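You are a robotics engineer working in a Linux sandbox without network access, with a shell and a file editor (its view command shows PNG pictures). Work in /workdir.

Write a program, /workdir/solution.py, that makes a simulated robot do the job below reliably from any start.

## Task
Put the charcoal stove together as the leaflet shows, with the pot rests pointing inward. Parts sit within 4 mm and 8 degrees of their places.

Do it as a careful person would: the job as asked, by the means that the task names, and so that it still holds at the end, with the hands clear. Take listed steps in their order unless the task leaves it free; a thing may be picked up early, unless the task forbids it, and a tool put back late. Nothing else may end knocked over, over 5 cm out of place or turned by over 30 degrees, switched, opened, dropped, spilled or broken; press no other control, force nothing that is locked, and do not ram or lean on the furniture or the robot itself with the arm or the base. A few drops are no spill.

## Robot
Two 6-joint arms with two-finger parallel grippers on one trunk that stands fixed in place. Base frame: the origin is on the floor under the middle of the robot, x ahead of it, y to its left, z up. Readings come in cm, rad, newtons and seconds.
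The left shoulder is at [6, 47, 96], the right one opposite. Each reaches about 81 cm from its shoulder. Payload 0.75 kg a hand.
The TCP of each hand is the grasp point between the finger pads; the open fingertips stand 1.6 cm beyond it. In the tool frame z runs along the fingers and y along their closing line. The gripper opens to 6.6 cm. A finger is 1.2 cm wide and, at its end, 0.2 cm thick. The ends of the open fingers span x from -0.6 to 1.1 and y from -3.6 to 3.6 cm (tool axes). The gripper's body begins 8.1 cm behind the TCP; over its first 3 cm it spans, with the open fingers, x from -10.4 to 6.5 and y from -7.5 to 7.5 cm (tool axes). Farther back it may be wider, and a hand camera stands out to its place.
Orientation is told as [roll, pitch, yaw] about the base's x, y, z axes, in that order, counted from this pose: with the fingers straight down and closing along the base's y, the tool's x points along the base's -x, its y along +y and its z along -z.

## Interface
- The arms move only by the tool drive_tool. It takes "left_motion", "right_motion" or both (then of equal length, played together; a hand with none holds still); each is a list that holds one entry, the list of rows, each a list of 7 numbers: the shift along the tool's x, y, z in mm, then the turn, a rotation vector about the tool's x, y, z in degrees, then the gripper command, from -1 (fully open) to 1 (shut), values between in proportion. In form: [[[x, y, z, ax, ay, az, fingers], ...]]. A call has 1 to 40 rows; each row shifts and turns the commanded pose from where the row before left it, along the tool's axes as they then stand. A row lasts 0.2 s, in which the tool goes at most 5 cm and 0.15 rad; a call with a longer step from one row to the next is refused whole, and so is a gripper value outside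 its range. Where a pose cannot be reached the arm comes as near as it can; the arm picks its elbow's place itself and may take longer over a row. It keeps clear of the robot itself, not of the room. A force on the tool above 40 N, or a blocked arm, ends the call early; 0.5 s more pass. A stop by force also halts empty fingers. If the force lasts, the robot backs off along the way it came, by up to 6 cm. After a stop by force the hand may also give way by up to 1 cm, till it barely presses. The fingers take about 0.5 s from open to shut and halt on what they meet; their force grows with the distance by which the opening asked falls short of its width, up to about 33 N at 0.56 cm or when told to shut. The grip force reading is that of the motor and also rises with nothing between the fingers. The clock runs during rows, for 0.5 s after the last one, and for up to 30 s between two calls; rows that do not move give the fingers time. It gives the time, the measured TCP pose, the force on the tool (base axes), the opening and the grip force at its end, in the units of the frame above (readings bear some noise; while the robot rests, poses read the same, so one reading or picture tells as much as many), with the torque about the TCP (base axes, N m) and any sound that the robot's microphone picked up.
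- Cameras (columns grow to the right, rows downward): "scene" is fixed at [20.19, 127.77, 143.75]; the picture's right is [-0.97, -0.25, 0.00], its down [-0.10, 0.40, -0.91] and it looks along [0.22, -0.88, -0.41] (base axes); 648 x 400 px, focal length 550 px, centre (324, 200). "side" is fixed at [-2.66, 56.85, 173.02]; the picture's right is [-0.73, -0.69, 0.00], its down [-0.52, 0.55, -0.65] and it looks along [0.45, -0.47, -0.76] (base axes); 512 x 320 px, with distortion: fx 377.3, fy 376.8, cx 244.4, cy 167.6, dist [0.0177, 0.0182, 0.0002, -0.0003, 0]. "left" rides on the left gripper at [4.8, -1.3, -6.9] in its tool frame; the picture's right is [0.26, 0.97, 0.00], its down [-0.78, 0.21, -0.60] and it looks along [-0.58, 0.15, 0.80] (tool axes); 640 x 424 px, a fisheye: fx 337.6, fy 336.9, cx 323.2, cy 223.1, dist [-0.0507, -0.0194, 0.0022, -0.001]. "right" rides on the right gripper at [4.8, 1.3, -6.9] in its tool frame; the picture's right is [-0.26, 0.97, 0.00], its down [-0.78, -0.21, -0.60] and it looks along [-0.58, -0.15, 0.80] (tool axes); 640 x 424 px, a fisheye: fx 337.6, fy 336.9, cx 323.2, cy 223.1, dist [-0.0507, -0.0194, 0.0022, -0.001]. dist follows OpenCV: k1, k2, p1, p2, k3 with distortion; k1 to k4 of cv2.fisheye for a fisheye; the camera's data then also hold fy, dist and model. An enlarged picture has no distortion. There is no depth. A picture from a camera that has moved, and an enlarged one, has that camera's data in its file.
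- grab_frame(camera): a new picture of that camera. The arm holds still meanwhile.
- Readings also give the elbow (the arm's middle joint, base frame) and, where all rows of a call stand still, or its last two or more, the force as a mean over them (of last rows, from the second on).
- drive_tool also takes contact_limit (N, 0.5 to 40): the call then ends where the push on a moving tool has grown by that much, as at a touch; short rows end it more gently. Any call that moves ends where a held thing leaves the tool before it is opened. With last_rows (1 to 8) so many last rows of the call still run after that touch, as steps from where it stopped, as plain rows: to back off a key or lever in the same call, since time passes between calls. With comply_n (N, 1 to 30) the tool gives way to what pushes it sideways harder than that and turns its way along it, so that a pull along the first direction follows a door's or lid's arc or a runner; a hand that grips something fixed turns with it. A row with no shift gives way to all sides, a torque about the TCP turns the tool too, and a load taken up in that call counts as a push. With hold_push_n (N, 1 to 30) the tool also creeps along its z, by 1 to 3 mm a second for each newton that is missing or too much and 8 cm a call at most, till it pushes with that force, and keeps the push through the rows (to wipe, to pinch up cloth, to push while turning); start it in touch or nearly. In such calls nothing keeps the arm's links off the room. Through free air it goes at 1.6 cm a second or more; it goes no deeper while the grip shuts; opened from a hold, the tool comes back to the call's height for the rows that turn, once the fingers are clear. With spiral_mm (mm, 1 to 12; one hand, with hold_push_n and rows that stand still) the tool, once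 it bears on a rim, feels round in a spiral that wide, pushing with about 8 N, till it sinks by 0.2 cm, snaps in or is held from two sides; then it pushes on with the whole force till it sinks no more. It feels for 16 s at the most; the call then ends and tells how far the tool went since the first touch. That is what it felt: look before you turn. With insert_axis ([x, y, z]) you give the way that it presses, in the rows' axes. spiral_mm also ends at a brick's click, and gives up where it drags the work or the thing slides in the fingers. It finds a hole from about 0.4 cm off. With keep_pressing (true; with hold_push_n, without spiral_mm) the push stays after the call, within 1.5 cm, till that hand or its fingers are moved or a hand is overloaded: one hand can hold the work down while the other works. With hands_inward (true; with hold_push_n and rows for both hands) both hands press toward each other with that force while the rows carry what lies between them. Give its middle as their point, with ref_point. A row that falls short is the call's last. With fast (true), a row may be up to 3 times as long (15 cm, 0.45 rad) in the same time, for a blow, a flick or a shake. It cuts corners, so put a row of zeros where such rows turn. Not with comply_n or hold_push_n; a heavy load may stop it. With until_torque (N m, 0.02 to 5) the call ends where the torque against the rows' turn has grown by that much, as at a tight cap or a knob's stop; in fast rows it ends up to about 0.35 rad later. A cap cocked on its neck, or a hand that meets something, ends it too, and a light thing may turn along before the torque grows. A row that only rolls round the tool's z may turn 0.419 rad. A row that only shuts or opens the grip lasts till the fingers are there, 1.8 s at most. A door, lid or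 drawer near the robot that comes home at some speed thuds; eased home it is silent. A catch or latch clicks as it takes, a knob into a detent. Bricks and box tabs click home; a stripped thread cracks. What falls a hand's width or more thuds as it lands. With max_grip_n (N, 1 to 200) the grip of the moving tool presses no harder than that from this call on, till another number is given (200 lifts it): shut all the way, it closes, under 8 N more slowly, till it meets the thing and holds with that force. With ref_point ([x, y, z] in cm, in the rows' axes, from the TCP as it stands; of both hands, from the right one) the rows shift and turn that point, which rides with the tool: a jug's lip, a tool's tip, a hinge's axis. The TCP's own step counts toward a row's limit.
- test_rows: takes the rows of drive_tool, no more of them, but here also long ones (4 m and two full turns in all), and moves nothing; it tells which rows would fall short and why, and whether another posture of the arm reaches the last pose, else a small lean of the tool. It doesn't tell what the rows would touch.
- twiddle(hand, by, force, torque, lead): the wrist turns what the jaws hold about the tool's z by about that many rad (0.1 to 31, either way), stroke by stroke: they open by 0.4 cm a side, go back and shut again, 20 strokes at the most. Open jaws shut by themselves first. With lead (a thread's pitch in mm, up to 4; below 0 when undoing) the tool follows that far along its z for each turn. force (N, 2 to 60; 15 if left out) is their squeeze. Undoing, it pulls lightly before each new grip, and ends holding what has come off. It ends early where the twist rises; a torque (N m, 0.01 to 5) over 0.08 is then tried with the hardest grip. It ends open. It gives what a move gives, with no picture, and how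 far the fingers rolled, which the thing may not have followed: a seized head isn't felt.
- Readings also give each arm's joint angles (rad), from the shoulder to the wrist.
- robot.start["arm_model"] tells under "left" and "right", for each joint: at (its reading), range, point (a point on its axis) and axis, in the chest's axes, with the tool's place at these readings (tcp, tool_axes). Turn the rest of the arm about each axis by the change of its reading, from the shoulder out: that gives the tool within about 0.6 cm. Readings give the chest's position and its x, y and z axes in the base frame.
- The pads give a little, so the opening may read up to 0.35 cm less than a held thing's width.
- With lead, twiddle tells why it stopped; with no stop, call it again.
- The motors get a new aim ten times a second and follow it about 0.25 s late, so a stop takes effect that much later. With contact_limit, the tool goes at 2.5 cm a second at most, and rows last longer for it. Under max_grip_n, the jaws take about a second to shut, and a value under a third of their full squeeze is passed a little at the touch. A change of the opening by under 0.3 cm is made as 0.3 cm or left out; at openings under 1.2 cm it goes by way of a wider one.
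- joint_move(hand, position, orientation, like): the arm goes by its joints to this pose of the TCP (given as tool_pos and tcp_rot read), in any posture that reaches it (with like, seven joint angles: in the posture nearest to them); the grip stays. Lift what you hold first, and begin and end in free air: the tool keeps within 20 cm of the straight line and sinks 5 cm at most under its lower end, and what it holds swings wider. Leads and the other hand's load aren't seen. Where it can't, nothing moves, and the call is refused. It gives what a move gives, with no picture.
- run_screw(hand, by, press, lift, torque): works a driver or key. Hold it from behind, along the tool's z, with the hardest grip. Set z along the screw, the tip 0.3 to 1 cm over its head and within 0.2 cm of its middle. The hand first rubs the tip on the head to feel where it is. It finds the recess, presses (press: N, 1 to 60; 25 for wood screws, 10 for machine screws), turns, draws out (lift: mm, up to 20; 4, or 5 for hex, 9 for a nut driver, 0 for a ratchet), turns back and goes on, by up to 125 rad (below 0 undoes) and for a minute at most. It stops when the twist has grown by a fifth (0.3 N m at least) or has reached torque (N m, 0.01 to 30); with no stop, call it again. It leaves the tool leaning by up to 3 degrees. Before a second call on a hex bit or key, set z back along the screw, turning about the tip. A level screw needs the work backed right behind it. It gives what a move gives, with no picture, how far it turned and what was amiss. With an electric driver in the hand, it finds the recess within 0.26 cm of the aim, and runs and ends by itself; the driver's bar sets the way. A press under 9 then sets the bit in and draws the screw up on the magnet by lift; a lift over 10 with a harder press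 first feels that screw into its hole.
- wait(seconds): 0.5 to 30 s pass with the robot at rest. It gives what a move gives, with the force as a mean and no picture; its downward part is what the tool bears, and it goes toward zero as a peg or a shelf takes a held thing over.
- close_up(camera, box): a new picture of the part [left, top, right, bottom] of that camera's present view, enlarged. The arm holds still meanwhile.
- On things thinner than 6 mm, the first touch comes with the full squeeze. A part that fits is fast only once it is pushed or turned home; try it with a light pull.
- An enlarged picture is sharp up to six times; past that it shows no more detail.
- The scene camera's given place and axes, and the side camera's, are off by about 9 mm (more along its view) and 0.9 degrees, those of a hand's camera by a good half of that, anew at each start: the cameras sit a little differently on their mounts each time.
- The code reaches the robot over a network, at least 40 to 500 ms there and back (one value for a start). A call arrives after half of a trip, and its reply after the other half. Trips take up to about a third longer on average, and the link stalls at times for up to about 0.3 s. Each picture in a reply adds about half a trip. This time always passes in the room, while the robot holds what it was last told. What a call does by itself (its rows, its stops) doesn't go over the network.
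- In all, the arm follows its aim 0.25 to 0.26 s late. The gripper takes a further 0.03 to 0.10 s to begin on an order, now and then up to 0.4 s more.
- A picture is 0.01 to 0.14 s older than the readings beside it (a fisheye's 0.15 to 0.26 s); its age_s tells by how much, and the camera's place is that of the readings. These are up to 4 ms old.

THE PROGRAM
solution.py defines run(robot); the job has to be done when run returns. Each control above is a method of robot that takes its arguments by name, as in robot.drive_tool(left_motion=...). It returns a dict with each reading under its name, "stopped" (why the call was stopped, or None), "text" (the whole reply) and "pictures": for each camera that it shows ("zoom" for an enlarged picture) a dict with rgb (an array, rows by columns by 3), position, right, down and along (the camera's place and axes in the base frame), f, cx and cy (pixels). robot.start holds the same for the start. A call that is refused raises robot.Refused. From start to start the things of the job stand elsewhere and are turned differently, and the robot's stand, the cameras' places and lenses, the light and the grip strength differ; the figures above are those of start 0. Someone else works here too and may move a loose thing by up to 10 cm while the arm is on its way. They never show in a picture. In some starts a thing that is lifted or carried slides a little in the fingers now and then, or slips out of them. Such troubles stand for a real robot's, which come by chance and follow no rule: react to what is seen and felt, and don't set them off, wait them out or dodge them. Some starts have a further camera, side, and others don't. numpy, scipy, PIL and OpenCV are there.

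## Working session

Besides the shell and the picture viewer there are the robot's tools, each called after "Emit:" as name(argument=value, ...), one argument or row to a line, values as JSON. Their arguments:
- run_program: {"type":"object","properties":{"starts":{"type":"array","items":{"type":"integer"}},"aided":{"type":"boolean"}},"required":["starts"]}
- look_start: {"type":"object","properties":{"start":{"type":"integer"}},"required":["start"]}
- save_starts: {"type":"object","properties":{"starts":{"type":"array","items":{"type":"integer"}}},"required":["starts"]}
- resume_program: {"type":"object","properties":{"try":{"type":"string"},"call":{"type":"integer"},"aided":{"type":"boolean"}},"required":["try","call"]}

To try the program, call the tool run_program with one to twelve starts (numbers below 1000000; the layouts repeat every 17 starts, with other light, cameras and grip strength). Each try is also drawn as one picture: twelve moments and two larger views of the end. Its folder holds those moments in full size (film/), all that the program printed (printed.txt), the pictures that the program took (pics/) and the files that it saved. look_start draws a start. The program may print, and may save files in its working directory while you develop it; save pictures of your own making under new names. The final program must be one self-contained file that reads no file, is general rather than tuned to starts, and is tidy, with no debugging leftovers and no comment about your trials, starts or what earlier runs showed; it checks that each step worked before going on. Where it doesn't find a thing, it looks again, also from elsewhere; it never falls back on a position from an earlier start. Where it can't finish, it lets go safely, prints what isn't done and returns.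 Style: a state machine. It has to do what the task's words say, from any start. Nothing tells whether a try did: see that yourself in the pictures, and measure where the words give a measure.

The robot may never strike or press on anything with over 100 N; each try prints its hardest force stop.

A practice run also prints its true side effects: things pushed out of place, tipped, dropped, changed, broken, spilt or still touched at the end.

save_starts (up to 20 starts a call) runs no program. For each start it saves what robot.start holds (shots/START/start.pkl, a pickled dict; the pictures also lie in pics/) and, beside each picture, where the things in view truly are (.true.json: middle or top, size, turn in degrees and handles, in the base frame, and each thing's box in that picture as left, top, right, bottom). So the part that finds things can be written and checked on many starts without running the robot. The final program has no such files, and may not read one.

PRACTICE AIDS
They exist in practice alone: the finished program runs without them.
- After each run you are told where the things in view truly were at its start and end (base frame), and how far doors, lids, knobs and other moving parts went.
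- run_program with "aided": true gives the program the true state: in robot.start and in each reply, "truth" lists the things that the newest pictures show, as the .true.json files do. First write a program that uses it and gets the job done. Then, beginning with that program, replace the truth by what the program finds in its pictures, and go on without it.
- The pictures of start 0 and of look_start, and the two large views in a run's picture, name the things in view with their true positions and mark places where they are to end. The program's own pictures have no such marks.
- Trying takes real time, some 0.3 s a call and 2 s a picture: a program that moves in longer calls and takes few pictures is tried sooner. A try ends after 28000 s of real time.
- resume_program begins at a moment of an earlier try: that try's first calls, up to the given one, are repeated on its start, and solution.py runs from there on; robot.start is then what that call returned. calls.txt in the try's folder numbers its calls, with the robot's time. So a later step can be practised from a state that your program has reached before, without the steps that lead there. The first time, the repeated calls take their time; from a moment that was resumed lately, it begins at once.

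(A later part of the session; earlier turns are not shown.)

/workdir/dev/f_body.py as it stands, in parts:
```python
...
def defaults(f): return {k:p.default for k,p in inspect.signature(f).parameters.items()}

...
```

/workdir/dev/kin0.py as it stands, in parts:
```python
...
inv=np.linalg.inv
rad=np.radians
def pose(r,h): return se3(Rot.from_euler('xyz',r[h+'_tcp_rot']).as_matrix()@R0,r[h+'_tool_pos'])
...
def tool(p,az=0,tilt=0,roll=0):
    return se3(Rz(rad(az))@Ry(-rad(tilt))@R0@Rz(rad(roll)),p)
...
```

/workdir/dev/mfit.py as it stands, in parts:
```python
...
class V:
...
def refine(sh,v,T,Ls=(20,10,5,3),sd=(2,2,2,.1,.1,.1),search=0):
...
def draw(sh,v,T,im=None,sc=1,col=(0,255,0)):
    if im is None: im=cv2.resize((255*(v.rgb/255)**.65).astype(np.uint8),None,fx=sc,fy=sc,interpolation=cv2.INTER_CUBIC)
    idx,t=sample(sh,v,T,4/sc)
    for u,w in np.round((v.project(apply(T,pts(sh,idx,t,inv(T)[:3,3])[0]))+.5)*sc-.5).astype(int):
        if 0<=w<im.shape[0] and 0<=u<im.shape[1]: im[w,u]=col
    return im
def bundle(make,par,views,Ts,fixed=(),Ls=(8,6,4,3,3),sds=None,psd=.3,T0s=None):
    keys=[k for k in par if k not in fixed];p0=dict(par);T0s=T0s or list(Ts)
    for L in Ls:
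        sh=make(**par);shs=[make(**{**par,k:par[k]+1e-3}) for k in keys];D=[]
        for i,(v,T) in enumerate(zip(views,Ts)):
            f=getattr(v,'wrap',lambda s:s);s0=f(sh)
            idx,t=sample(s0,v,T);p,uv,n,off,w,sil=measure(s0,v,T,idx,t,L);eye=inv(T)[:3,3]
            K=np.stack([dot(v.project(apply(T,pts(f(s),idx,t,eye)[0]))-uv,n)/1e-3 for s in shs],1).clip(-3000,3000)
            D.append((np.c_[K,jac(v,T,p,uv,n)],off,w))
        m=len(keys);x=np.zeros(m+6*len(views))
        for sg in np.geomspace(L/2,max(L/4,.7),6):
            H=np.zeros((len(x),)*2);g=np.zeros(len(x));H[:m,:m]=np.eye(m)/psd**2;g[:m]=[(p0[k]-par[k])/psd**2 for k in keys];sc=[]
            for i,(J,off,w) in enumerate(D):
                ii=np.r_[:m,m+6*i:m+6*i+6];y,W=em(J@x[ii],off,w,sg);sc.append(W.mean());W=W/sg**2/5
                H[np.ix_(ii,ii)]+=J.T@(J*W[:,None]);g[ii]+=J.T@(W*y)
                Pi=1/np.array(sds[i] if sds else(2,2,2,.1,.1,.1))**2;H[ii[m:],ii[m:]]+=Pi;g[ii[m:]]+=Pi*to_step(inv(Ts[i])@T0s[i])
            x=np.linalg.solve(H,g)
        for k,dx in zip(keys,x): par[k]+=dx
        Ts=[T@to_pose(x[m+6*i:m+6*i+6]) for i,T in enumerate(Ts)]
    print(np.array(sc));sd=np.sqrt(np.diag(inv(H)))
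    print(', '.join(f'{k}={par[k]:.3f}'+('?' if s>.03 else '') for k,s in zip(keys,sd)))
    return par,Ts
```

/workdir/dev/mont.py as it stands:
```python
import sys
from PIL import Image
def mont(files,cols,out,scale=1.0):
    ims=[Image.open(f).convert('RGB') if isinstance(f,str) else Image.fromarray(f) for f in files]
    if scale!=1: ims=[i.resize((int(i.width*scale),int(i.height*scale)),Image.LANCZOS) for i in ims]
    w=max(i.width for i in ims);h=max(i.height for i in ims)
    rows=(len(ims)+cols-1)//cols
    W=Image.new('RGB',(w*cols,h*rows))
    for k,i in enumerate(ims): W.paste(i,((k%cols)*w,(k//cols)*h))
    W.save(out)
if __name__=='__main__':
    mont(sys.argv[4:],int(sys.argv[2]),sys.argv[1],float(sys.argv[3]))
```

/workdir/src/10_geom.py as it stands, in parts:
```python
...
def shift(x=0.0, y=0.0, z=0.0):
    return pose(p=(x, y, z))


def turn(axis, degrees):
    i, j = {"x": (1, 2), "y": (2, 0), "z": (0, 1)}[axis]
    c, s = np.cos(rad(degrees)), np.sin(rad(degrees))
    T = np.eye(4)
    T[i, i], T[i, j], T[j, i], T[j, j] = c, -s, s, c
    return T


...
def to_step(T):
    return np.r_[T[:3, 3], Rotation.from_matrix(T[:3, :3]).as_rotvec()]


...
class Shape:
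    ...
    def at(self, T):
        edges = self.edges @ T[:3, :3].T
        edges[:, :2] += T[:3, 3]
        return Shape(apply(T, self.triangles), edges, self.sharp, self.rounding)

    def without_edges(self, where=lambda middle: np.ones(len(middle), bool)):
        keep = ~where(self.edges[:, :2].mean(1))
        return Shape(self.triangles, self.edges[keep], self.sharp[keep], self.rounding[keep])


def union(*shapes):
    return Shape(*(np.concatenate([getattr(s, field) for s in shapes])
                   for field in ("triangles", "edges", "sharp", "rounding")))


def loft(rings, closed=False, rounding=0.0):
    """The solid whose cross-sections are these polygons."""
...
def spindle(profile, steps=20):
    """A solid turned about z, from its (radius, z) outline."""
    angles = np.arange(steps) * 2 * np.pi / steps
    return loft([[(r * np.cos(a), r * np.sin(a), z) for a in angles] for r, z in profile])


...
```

Emit:
run_program(
  starts=[4],
  aided=true,
)

```text
start 4: the program ran to its end; ended at 265 s after 157 calls; force stops 2, the hardest at 61 N; side effects: st body is still touched; picture: runs/008_start4/film.png
truly, at the start (base frame, cm): ash pan middle [38.6, -22.0, 75.2], turned -105.0 degrees; air shutter middle [37.0, -35.0, 78.9], turned -90.0 degrees; cast grate middle [35.0, 22.4, 75.2], turned 177.0 degrees; clay lining middle [60.6, 22.7, 77.8], turned -67.0 degrees; clay lining middle [55.0, 39.2, 77.8], turned 134.0 degrees; clay lining middle [35.0, 39.8, 77.8], turned -20.0 degrees; pot rest middle [53.4, -24.0, 78.5], turned 0.0 degrees; pot rest middle [53.4, -30.0, 78.5], turned 0.0 degrees; pot rest middle [53.4, -36.0, 78.5], turned 0.0 degrees; stove body middle [53.5, 0.0, 81.3], turned -90.0 degrees
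truly, at the end (base frame, cm): ash pan middle [40.4, -16.2, 75.2], turned -59.0 degrees; air shutter middle [36.8, -35.0, 78.9], turned -90.0 degrees; cast grate middle [44.0, 18.3, 75.2], turned -179.0 degrees; clay lining middle [60.6, 22.7, 77.8], turned -67.0 degrees; clay lining middle [55.0, 39.2, 77.8], turned 134.0 degrees; clay lining middle [35.0, 39.8, 77.8], turned -20.0 degrees; pot rest middle [53.4, -24.0, 78.5], turned 0.0 degrees; pot rest middle [53.4, -30.0, 78.5], turned 0.0 degrees; pot rest middle [53.4, -35.9, 78.5], turned 0.0 degrees; stove body middle [60.5, 5.3, 81.3], turned -109.0 degrees; stove leaflet middle [80.9, -29.1, 87.3], turned -88.0 degrees
STOP stopped in row 10 (right hand): the force on the tool passed its limit at 50 N (the readings are from after the stop); the commanded pose is now the measured one
STOP stopped in row 3 (right hand): the force on the tool passed its limit at 61 N (the readings are from after the stop); the commanded pose is now the measured one
 210.2 [ 50.8  -52.38  76.44] err [0. 0. 0.] dq [ 1. -0.  0. -1. -2. -0.] [-2.1, -0.4, 3.5] 0.0 ['stops so far', 'stopped in row 3 (right hand)']
 231.5 [43.61 -8.22 78.78] err [ 0.21 -1.22 -0.22] dq [  -9.   -7.   22. -202.    5.  183.] [-3.8, -6.7, 4.1] 0.0 ['stops so far']
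 233.6 [44.5 -6.6 78.5] err [ 0.2 -1.6 -0.5] dq [ -16.   -7.   31. -137.    7.  116.] [-4.5, -7.8, 4.2] 0.0 ['stops so far']
 235.6 [45.23 -4.54 78.38] err [ 0.03 -1.54 -0.62] dq [-13.  -9.  32. -84.  11.  64.] [-6.3, -8.1, 3.7] 0.0 ['stops so far']
 237.5 [46.07 -2.37 78.29] err [-0.03 -1.37 -0.71] dq [ -9.  -6.  30. -95.  10.  77.] [-4.7, -7.2, 4.5] 0.0 ['stops so far']
 239.4 [46.96 -0.3  78.21] err [-0.04 -1.3  -0.79] dq [  -6.   -4.   30. -103.   13.   81.] [-4.4, -7.7, 4.0] 0.0 ['stops so far']
 241.3 [47.75  1.87 78.17] err [-0.15 -1.13 -0.83] dq [  -4.   -4.   32. -120.   10.  104.] [-5.5, -7.6, 4.3] 0.0 ['stops so far']
 243.4 [48.39  3.98 77.93] err [-0.41 -1.02 -1.07] dq [  1.  -2.  31. -94.  16.  78.] [-7.0, -9.8, 3.8] 0.0 ['stops so far']
[{'name': 'stove body', 'centre': [60.2, 5.0, 81.3], 'size': [28.0, 25.2, 14.6], 'yaw': -109.0, 'tilt': 0, 'foot_top_z': [74.0, 88.6]}, {'name': 'stove leaflet', 'centre': [80.9, -29.1, 87.3], 'size': [42.0, 19.3, 26.5], 'yaw': -88.0, 'tilt': 0, 'foot_top_z': [74.0, 100.5]}]
 250.9 [43.69 -8.54 78.46] err [-0.31 -0.54 -0.04] dq [  0.  -8.  24.  33.  12. -74.] [-3.8, -2.1, 0.5] 0.0 ['stops so far']
 253.1 [45.7  -6.64 78.37] err [-0.3  -0.64 -0.13] dq [  -1.   -9.   25.   96.   11. -111.] [-3.1, -2.3, 0.6] 0.0 ['stops so far']
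 255.2 [47.63 -4.69 78.26] err [-0.37 -0.69 -0.24] dq [  -3.  -11.   34. -817.   15.  798.] [-2.9, -2.4, 1.9] 0.0 ['stops so far']
 257.5 [49.43 -2.48 78.26] err [-0.57 -0.48 -0.24] dq [   -4.   -13.    33. -2917.  -142.  2914.] [-2.8, -2.6, 1.3] 0.0 ['stops so far']
 259.6 [51.2  -0.98 77.74] err [-0.8  -0.98 -0.76] dq [   -8.   -16.    50. -3021.  -328.  2993.] [-12.1, -13.0, 5.6] 0.0 ['stops so far']
```

View /workdir/runs/008_start4/film.png

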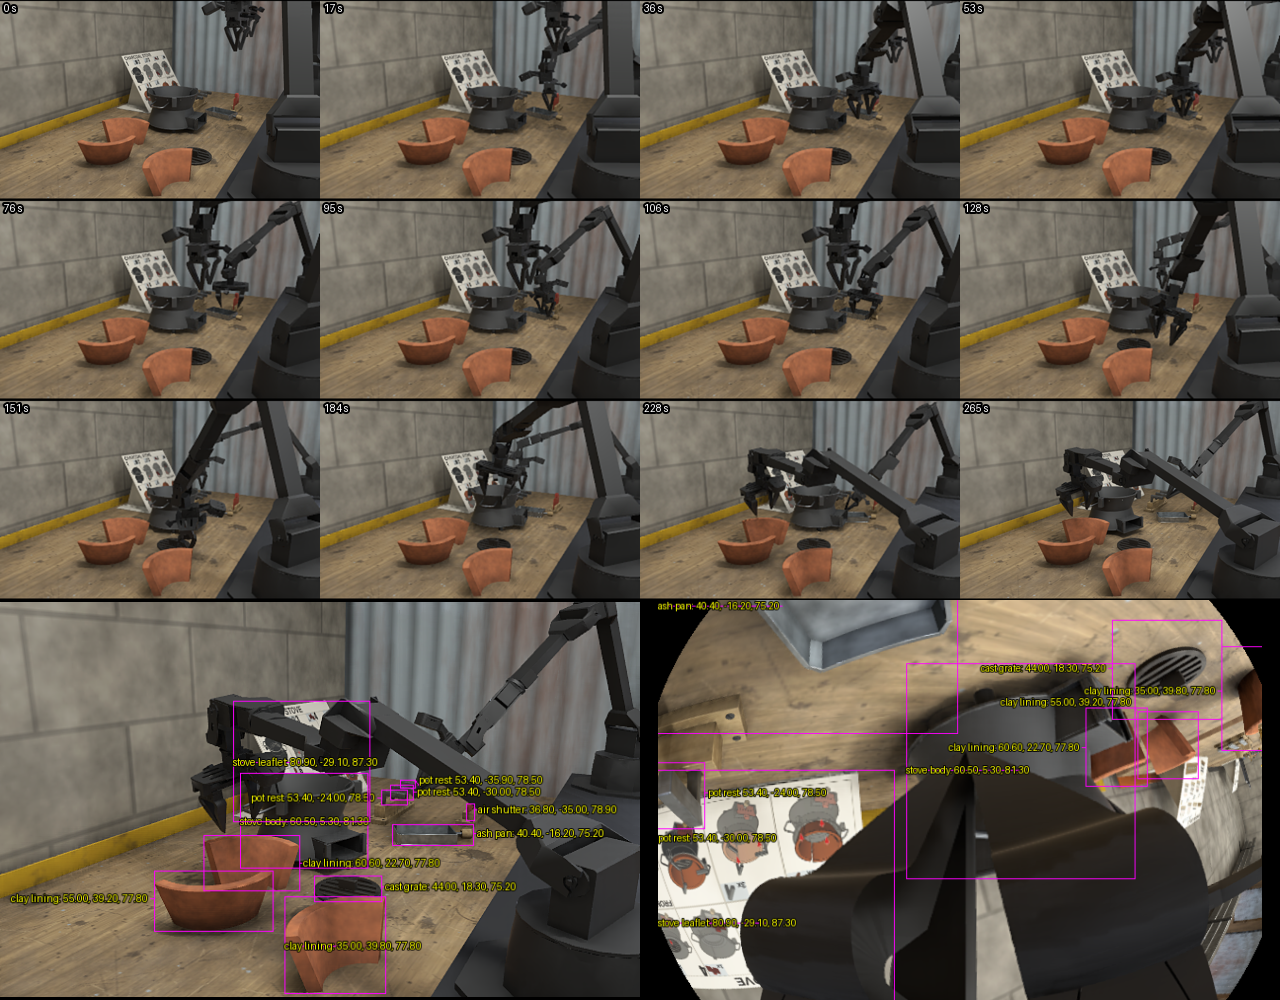

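```bash
cd /workdir
python3 dev/mont.py pics/a.png 3 1 runs/008_start4/finger{-1,0,1}_right.png runs/008_start4/finger{-1,0,1}_left.png; python3 dev/mont.py pics/b.png 3 .8 runs/008_start4/finger{0,0.5,1}z_right.png
```

```text
(no output)
```

View /workdir/pics/a.png

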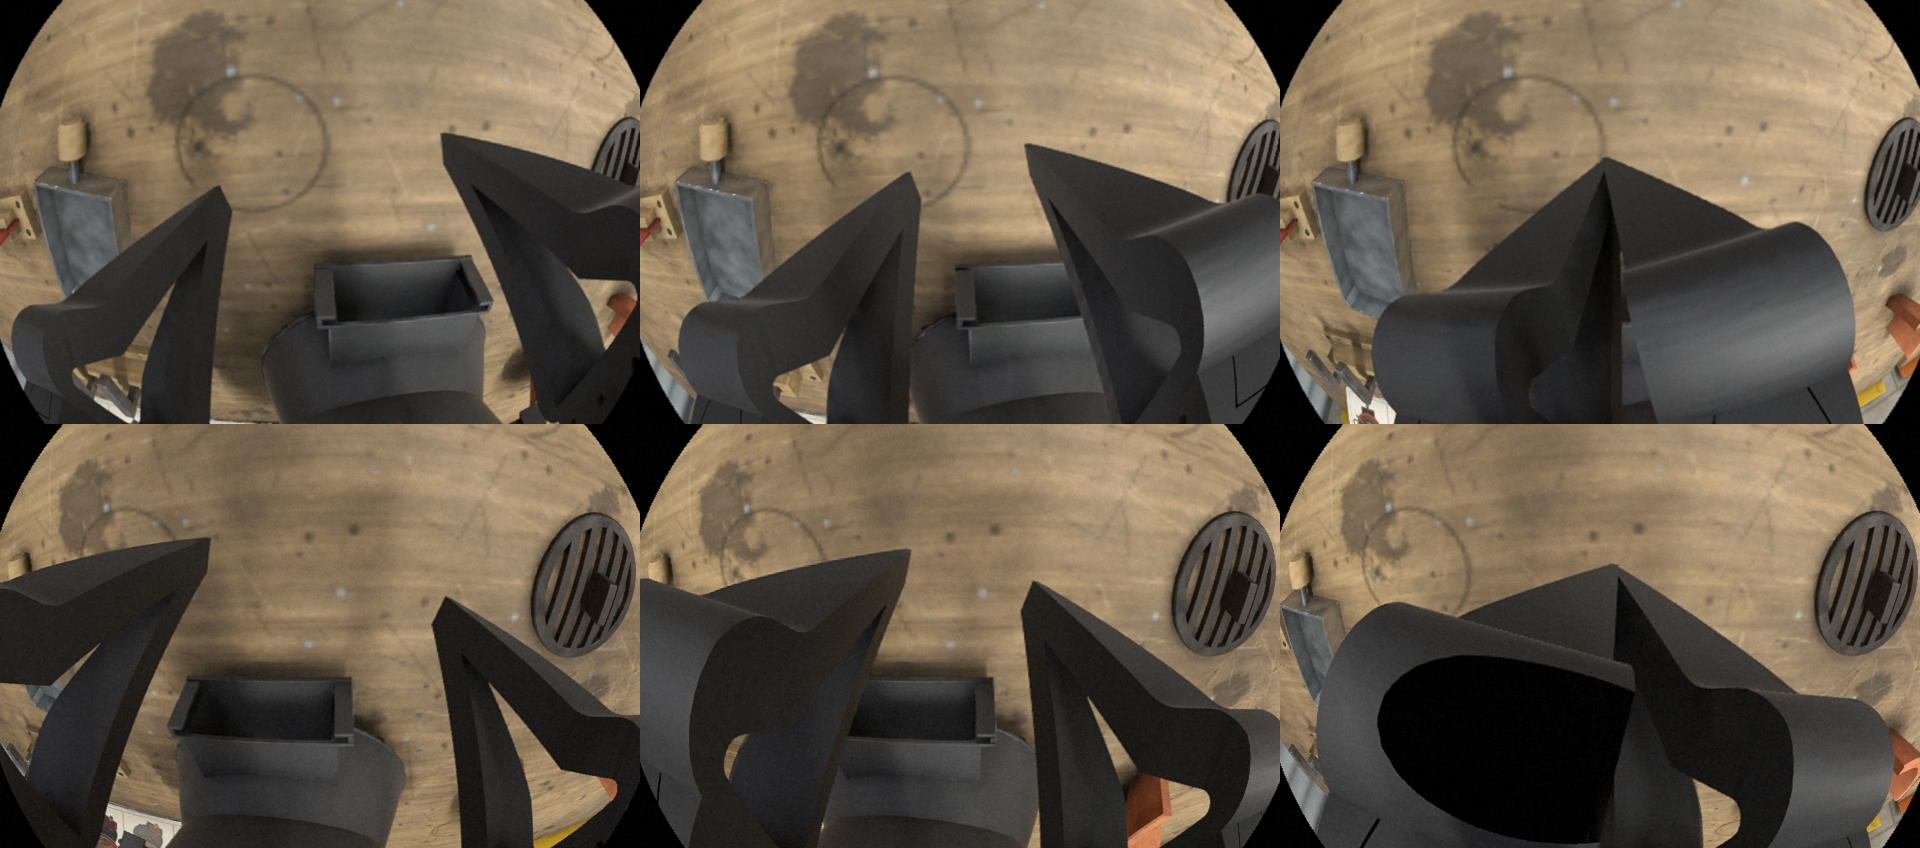

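View /workdir/pics/b.png

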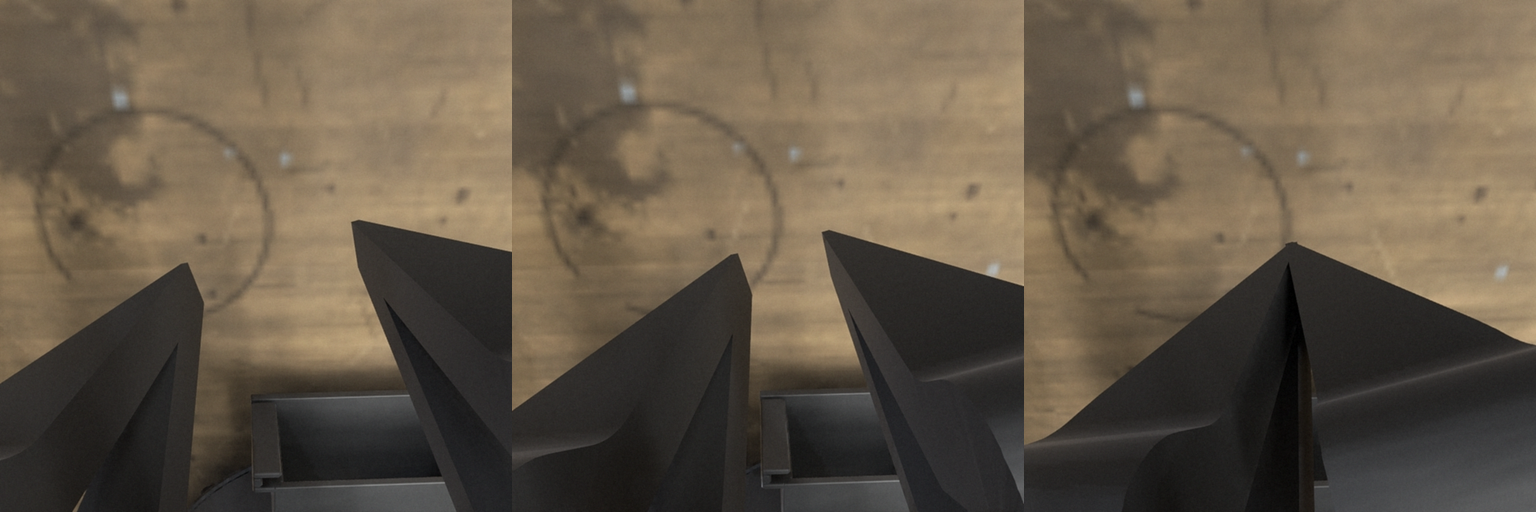

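```bash
cd /workdir/dev; python3 - <<'E'
s=open('mfit.py').read()
s=s.replace("psd=.3,T0s=None):","psd=.3,T0s=None,grp=None):\n    grp=grp or list(range(len(views)))")
s=s.replace("ii=np.r_[:m,m+6*i:m+6*i+6]","ii=np.r_[:m,m+6*grp[i]:m+6*grp[i]+6]").replace("x=np.linalg.solve(H,g)","H+=np.eye(len(x))*1e-9;x=np.linalg.solve(H,g)").replace("x[m+6*i:m+6*i+6]","x[m+6*grp[i]:m+6*grp[i]+6]").replace("Pi=1/np.array(sds[i] if sds","Pi=1/grp.count(grp[i])/np.array(sds[i] if sds")
open('mfit.py','w').write(s)
E
cat > f_finger.py <<'E'
from f_body import *
import kin0
def finger(a0=-.45,b0=.6,t0=.15,i0=0,z0=1.6,a1=-1.3,b1=1.6,t1=1.25,a2=-2.2,b2=2.7,t2=2.1,i2=0.05,kx=3.1,kz=-5.9,kr=.8,kt=2.1):
    ring=lambda a,b,i,t,z:[(a,i,z),(b,i,z),(b,t,z),(a,t,z)]
    return union(loft([ring(a0,b0,i0,t0,z0),ring(a1,b1,(i0+i2)/2,t1,-1.6),ring(a2,b2,i2,t2,-4.8)]).without_edges(lambda m:m[:,2]<-4.5),spindle([(kr,i2),(kr,kt)],16).at(shift(kx,0,kz)@turn('x',-90)))
def both(w):
    def f(s):
        m=s.at(np.diag([1,-1,1,1.]));m.triangles=m.triangles[:,::-1]
        return union(s.at(shift(y=w/2)),m.at(shift(y=-w/2)))
    return f
if __name__=='__main__':
    par=defaults(finger);views=[];Ts=[];T0=[];grp=[];g=0
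    out=pickle.load(open('/workdir/runs/008_start4/data.pkl','rb'));N={}
    for s in range(17):
        st=pickle.load(open(f'/workdir/shots/{s}/start.pkl','rb'))
        for h in('right','left'):
            v=V(st['pictures'][h]);v.wrap=both(st[h+'_grip_width']);T=inv(v.T)@kin0.pose(st,h);N.setdefault(h,[]).append(to_step(inv(T)))
            T1,sc=refine(v.wrap(finger()),v,T,Ls=(30,20,10),sd=(.3,.3,.3,.008,.008,.008))
            views.append(v);Ts.append(T1);T0.append(T);grp.append(g)
            if s==4:
                for n,c,z,w,_,_ in out:
                    if n.startswith('finger') and c==h:
                        v=V(z);v.wrap=both(w);views.append(v);Ts.append(T1);T0.append(T);grp.append(g)
            g+=1
    for h in N: print(h,np.round(np.mean(N[h],0),4).tolist(),np.std(N[h],0))
    par,Ts=bundle(finger,par,views,Ts,fixed=('z0',),sds=[(.3,.3,.3,.008,.008,.008)]*len(views),Ls=(20,16,12,10,8,6,5,4,3,3),psd=.5,T0s=T0,grp=grp)
    E=np.array([to_step(a@inv(b)) for a,b in zip(T0,Ts)])[np.unique(grp,return_index=True)[1]];E[:,3:]*=57.3;print(E.mean(0),E.std(0),abs(E).max(0))
    mont([draw(views[i].wrap(finger(**par)),views[i],Ts[i]) for i in(0,9,15,14,16,27)],3,'/workdir/pics/a.png',.8)
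    import f_parts as F
    def lining(ri=5.7,ro=7.57,Ri=8.55,hi=7.3,Rm=9.4,h=7.6,Ro=10.26,ho=7.3,sw=1.135,ins=0.0):
        prof=[(ri,0),(ro,0),(Ro,ho),(Rm,h),(Ri,hi)]
        return loft([[(r*np.cos(a*(rad(sw*50)-ins/r)),r*np.sin(a*(rad(sw*50)-ins/r)),z) for r,z in prof] for a in np.linspace(-1,1,17)])
    L=[];par=defaults(lining);sh=lining()
    for s in(0,1,3,4,7,9,15):
        out,TT=pickle.load(open(f'/workdir/runs/006_start{s}/data.pkl','rb'))
        for n,c,z,P,_,_ in out:
            if n.startswith('lining'):
                v=V(z);T,sc=refine(sh,v,inv(v.T)@shift(P[0],P[1],74)@turn('z',TT[tuple(P)]['yaw'])@shift(-6.8),Ls=(8,5),sd=(1,1,1,.01,.01,.01),search=90);L.append((sc,v,T))
    L.sort(key=lambda x:-x[0]);L=L[:32];views=[l[1] for l in L]
    par,Ts=bundle(lining,par,views,[l[2] for l in L],fixed=(),sds=[(.7,.7,.7,.01,.01,.01)]*len(views),Ls=(6,5,4,4,3,3,2))
    mont([draw(lining(**par),v,T,sc=1.5) for v,T in zip(views,Ts)][:4],2,'/workdir/pics/b.png',.8)
E
time python3 f_finger.py
```

```text
right [4.8085, 1.2471, -6.9875, -0.448, -0.5824, 1.7587] [0.07 0.07 0.02 0.   0.   0.  ]
left [4.7848, -1.2743, -6.869, -0.5442, -0.4186, 1.2641] [0.04 0.02 0.04 0.   0.   0.  ]
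[0.4  0.43 0.36 0.36 0.38 0.26 0.4  0.49 0.37 0.34 0.3  0.34 0.36 0.28 0.26 0.23 0.2  0.18 0.13 0.4  0.37 0.34 0.36 0.37 0.33 0.33 0.31 0.3  0.32 0.37 0.45 0.28 0.43 0.43 0.41 0.38 0.29 0.38 0.4
 0.5  0.26 0.35 0.41 0.42 0.48 0.51 0.39 0.36 0.41 0.38 0.34 0.45 0.35 0.47]
a0=-0.318?, b0=0.764?, t0=0.059, i0=0.067, a1=-1.032?, b1=1.750?, t1=0.997, a2=-1.696?, b2=2.695?, t2=1.539, i2=0.010, kx=3.254?, kz=-6.051, kr=0.771, kt=2.053
[ 0.02  0.07 -0.1  -0.08 -0.12 -0.02] [0.25 0.22 0.19 0.39 0.41 0.68] [0.67 0.69 0.43 0.85 1.06 1.48]
[0.64 0.63 0.59 0.64 0.69 0.68 0.69 0.69 0.65 0.68 0.72 0.56 0.7  0.61 0.68 0.6  0.69 0.65 0.74 0.66 0.66 0.68 0.73 0.62 0.54 0.7  0.69 0.68 0.67 0.72 0.73 0.56]
ri=5.684, ro=7.565, Ri=8.612, hi=7.534, Rm=10.026, h=7.627, Ro=10.237, ho=7.312, sw=1.134, ins=-0.010
real	0m16.217s
user	0m15.709s
sys	0m0.739s
```

View /workdir/pics/a.png

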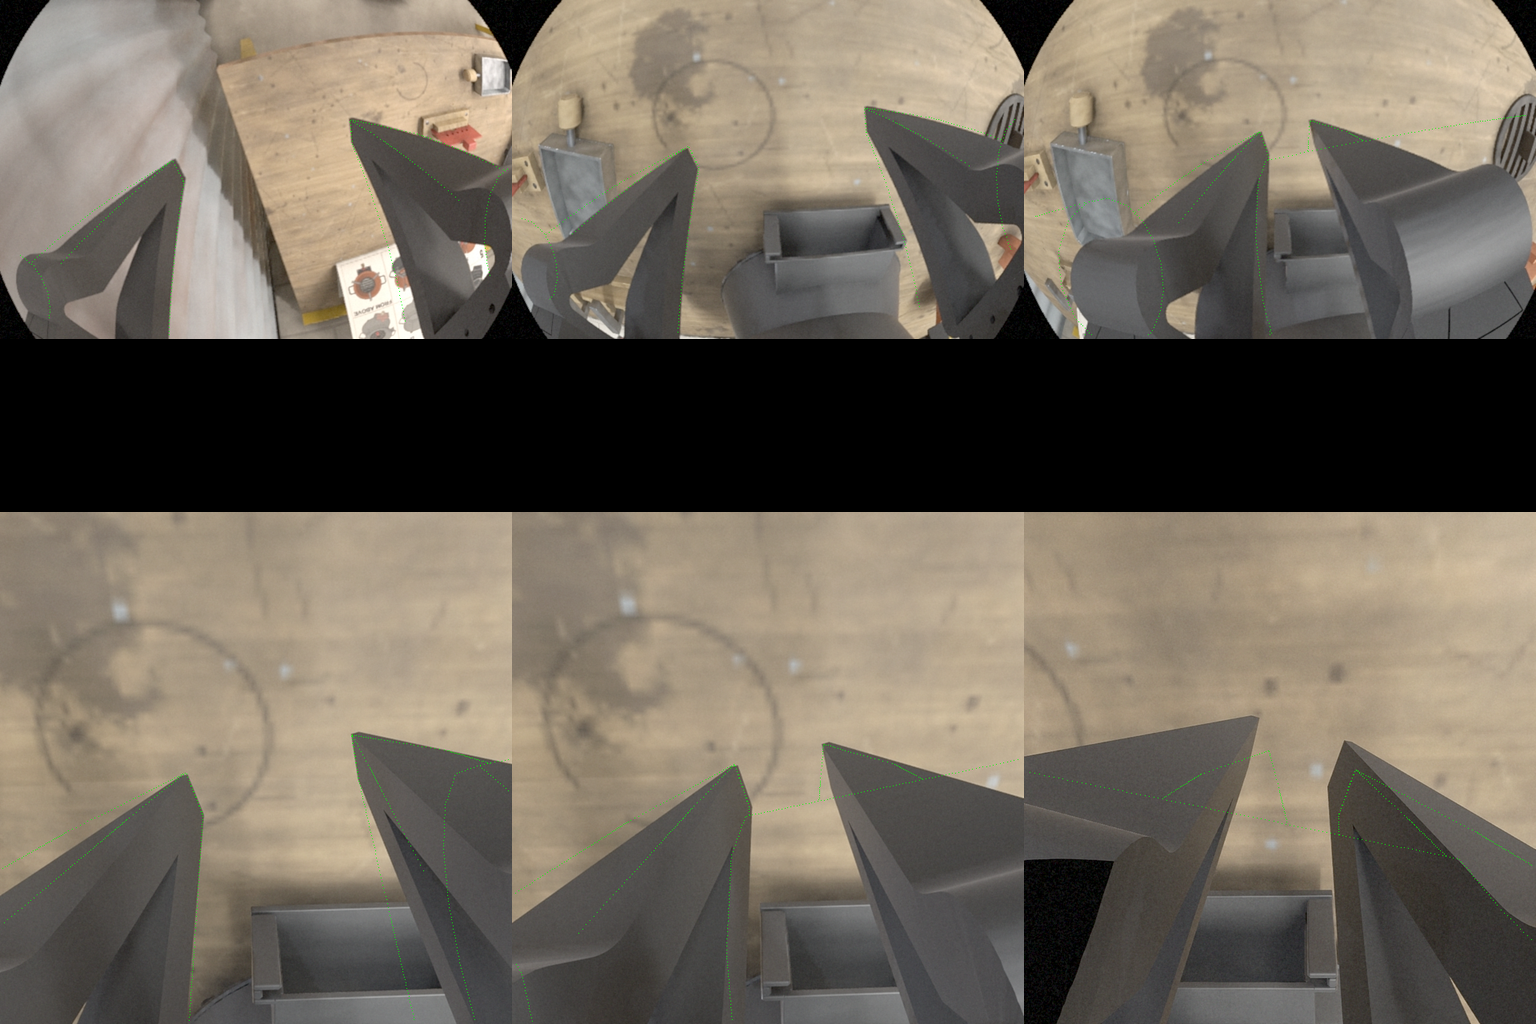

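View /workdir/pics/b.png

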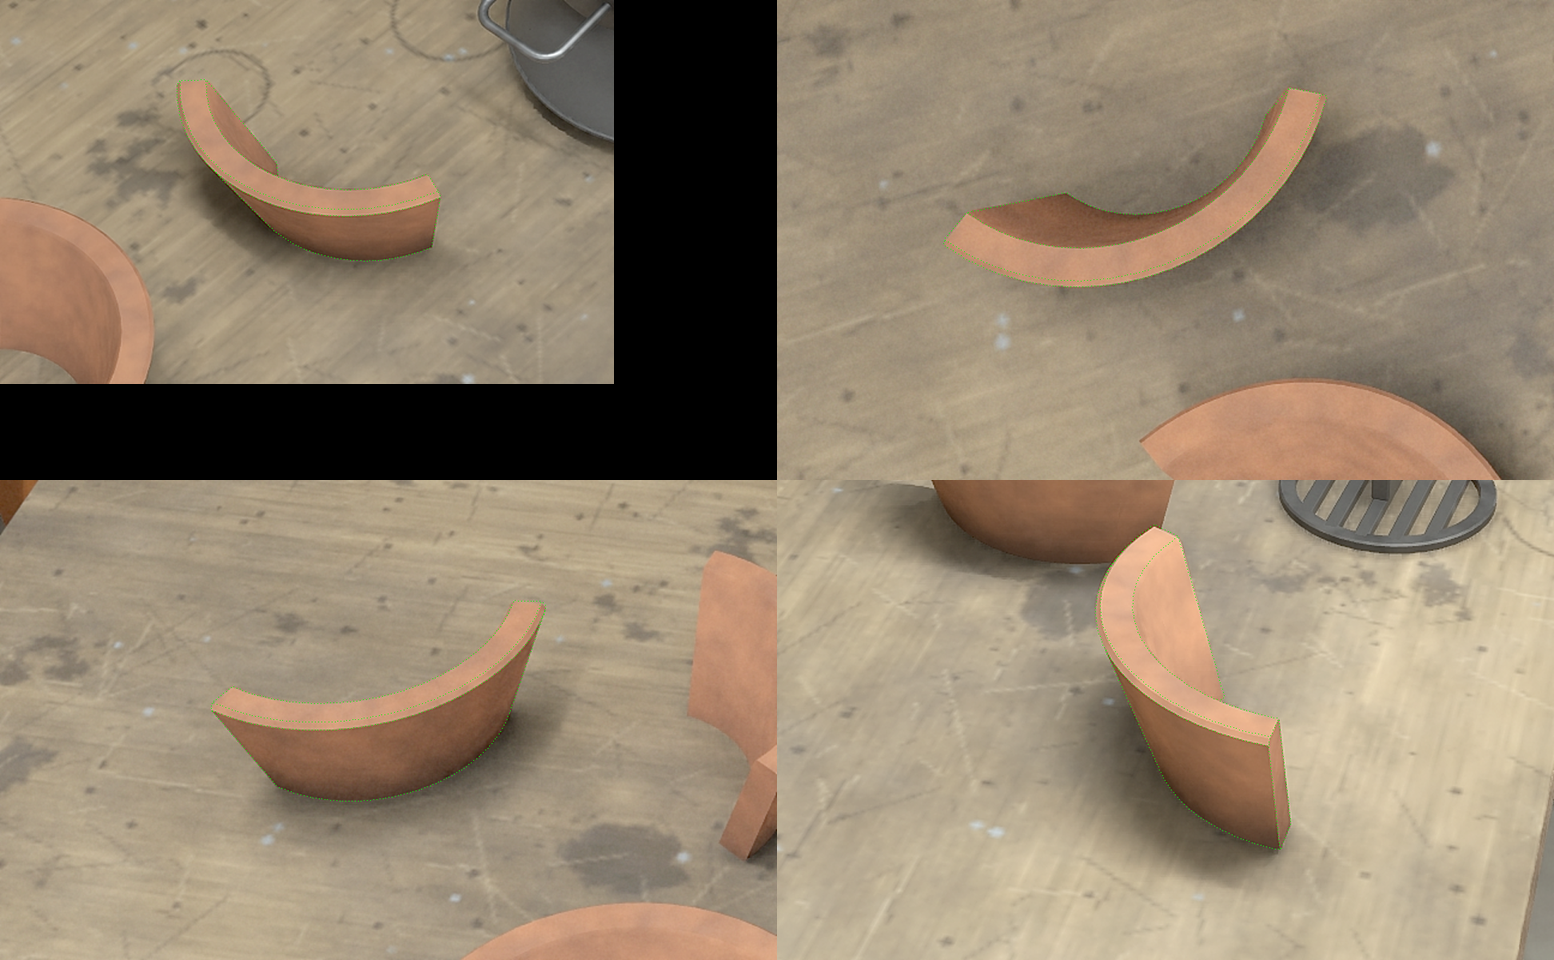

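```bash
cd /workdir; ls -la; ls src dev runs shots | head -100
```

```text
total 44
drwxr-xr-x  8 agent agent 4096 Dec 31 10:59 .
drwxr-xr-x 22 root  root  4096 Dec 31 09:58 ..
drwxr-xr-x  2 agent agent 4096 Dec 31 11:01 dev
drwxr-xr-x  2 agent agent 4096 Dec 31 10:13 pics
drwxr-xr-x 19 agent agent 4096 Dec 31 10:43 runs
drwxr-xr-x 19 agent agent 4096 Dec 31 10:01 shots
-rw-r--r--  1 agent agent 4841 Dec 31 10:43 solution.py
drwxr-xr-x  2 agent agent 4096 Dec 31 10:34 src
drwxr-xr-x  3 agent agent 4096 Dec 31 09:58 start0
dev:
body1.pkl
body2.pkl
f_body.py
f_body3.py
f_finger.py
f_parts.py
kin0.py
mfit.py
mont.py

runs:
002_start0
003_start1
004_start1
005_start1
006_start0
006_start1
006_start15
006_start3
006_start4
006_start7
006_start9
007_start15
007_start3
007_start6
007_start7
007_start9
008_start4

shots:
0
1
10
11
12
13
14
15
16
2
3
4
5
6
7
8
9

src:
10_geom.py
```

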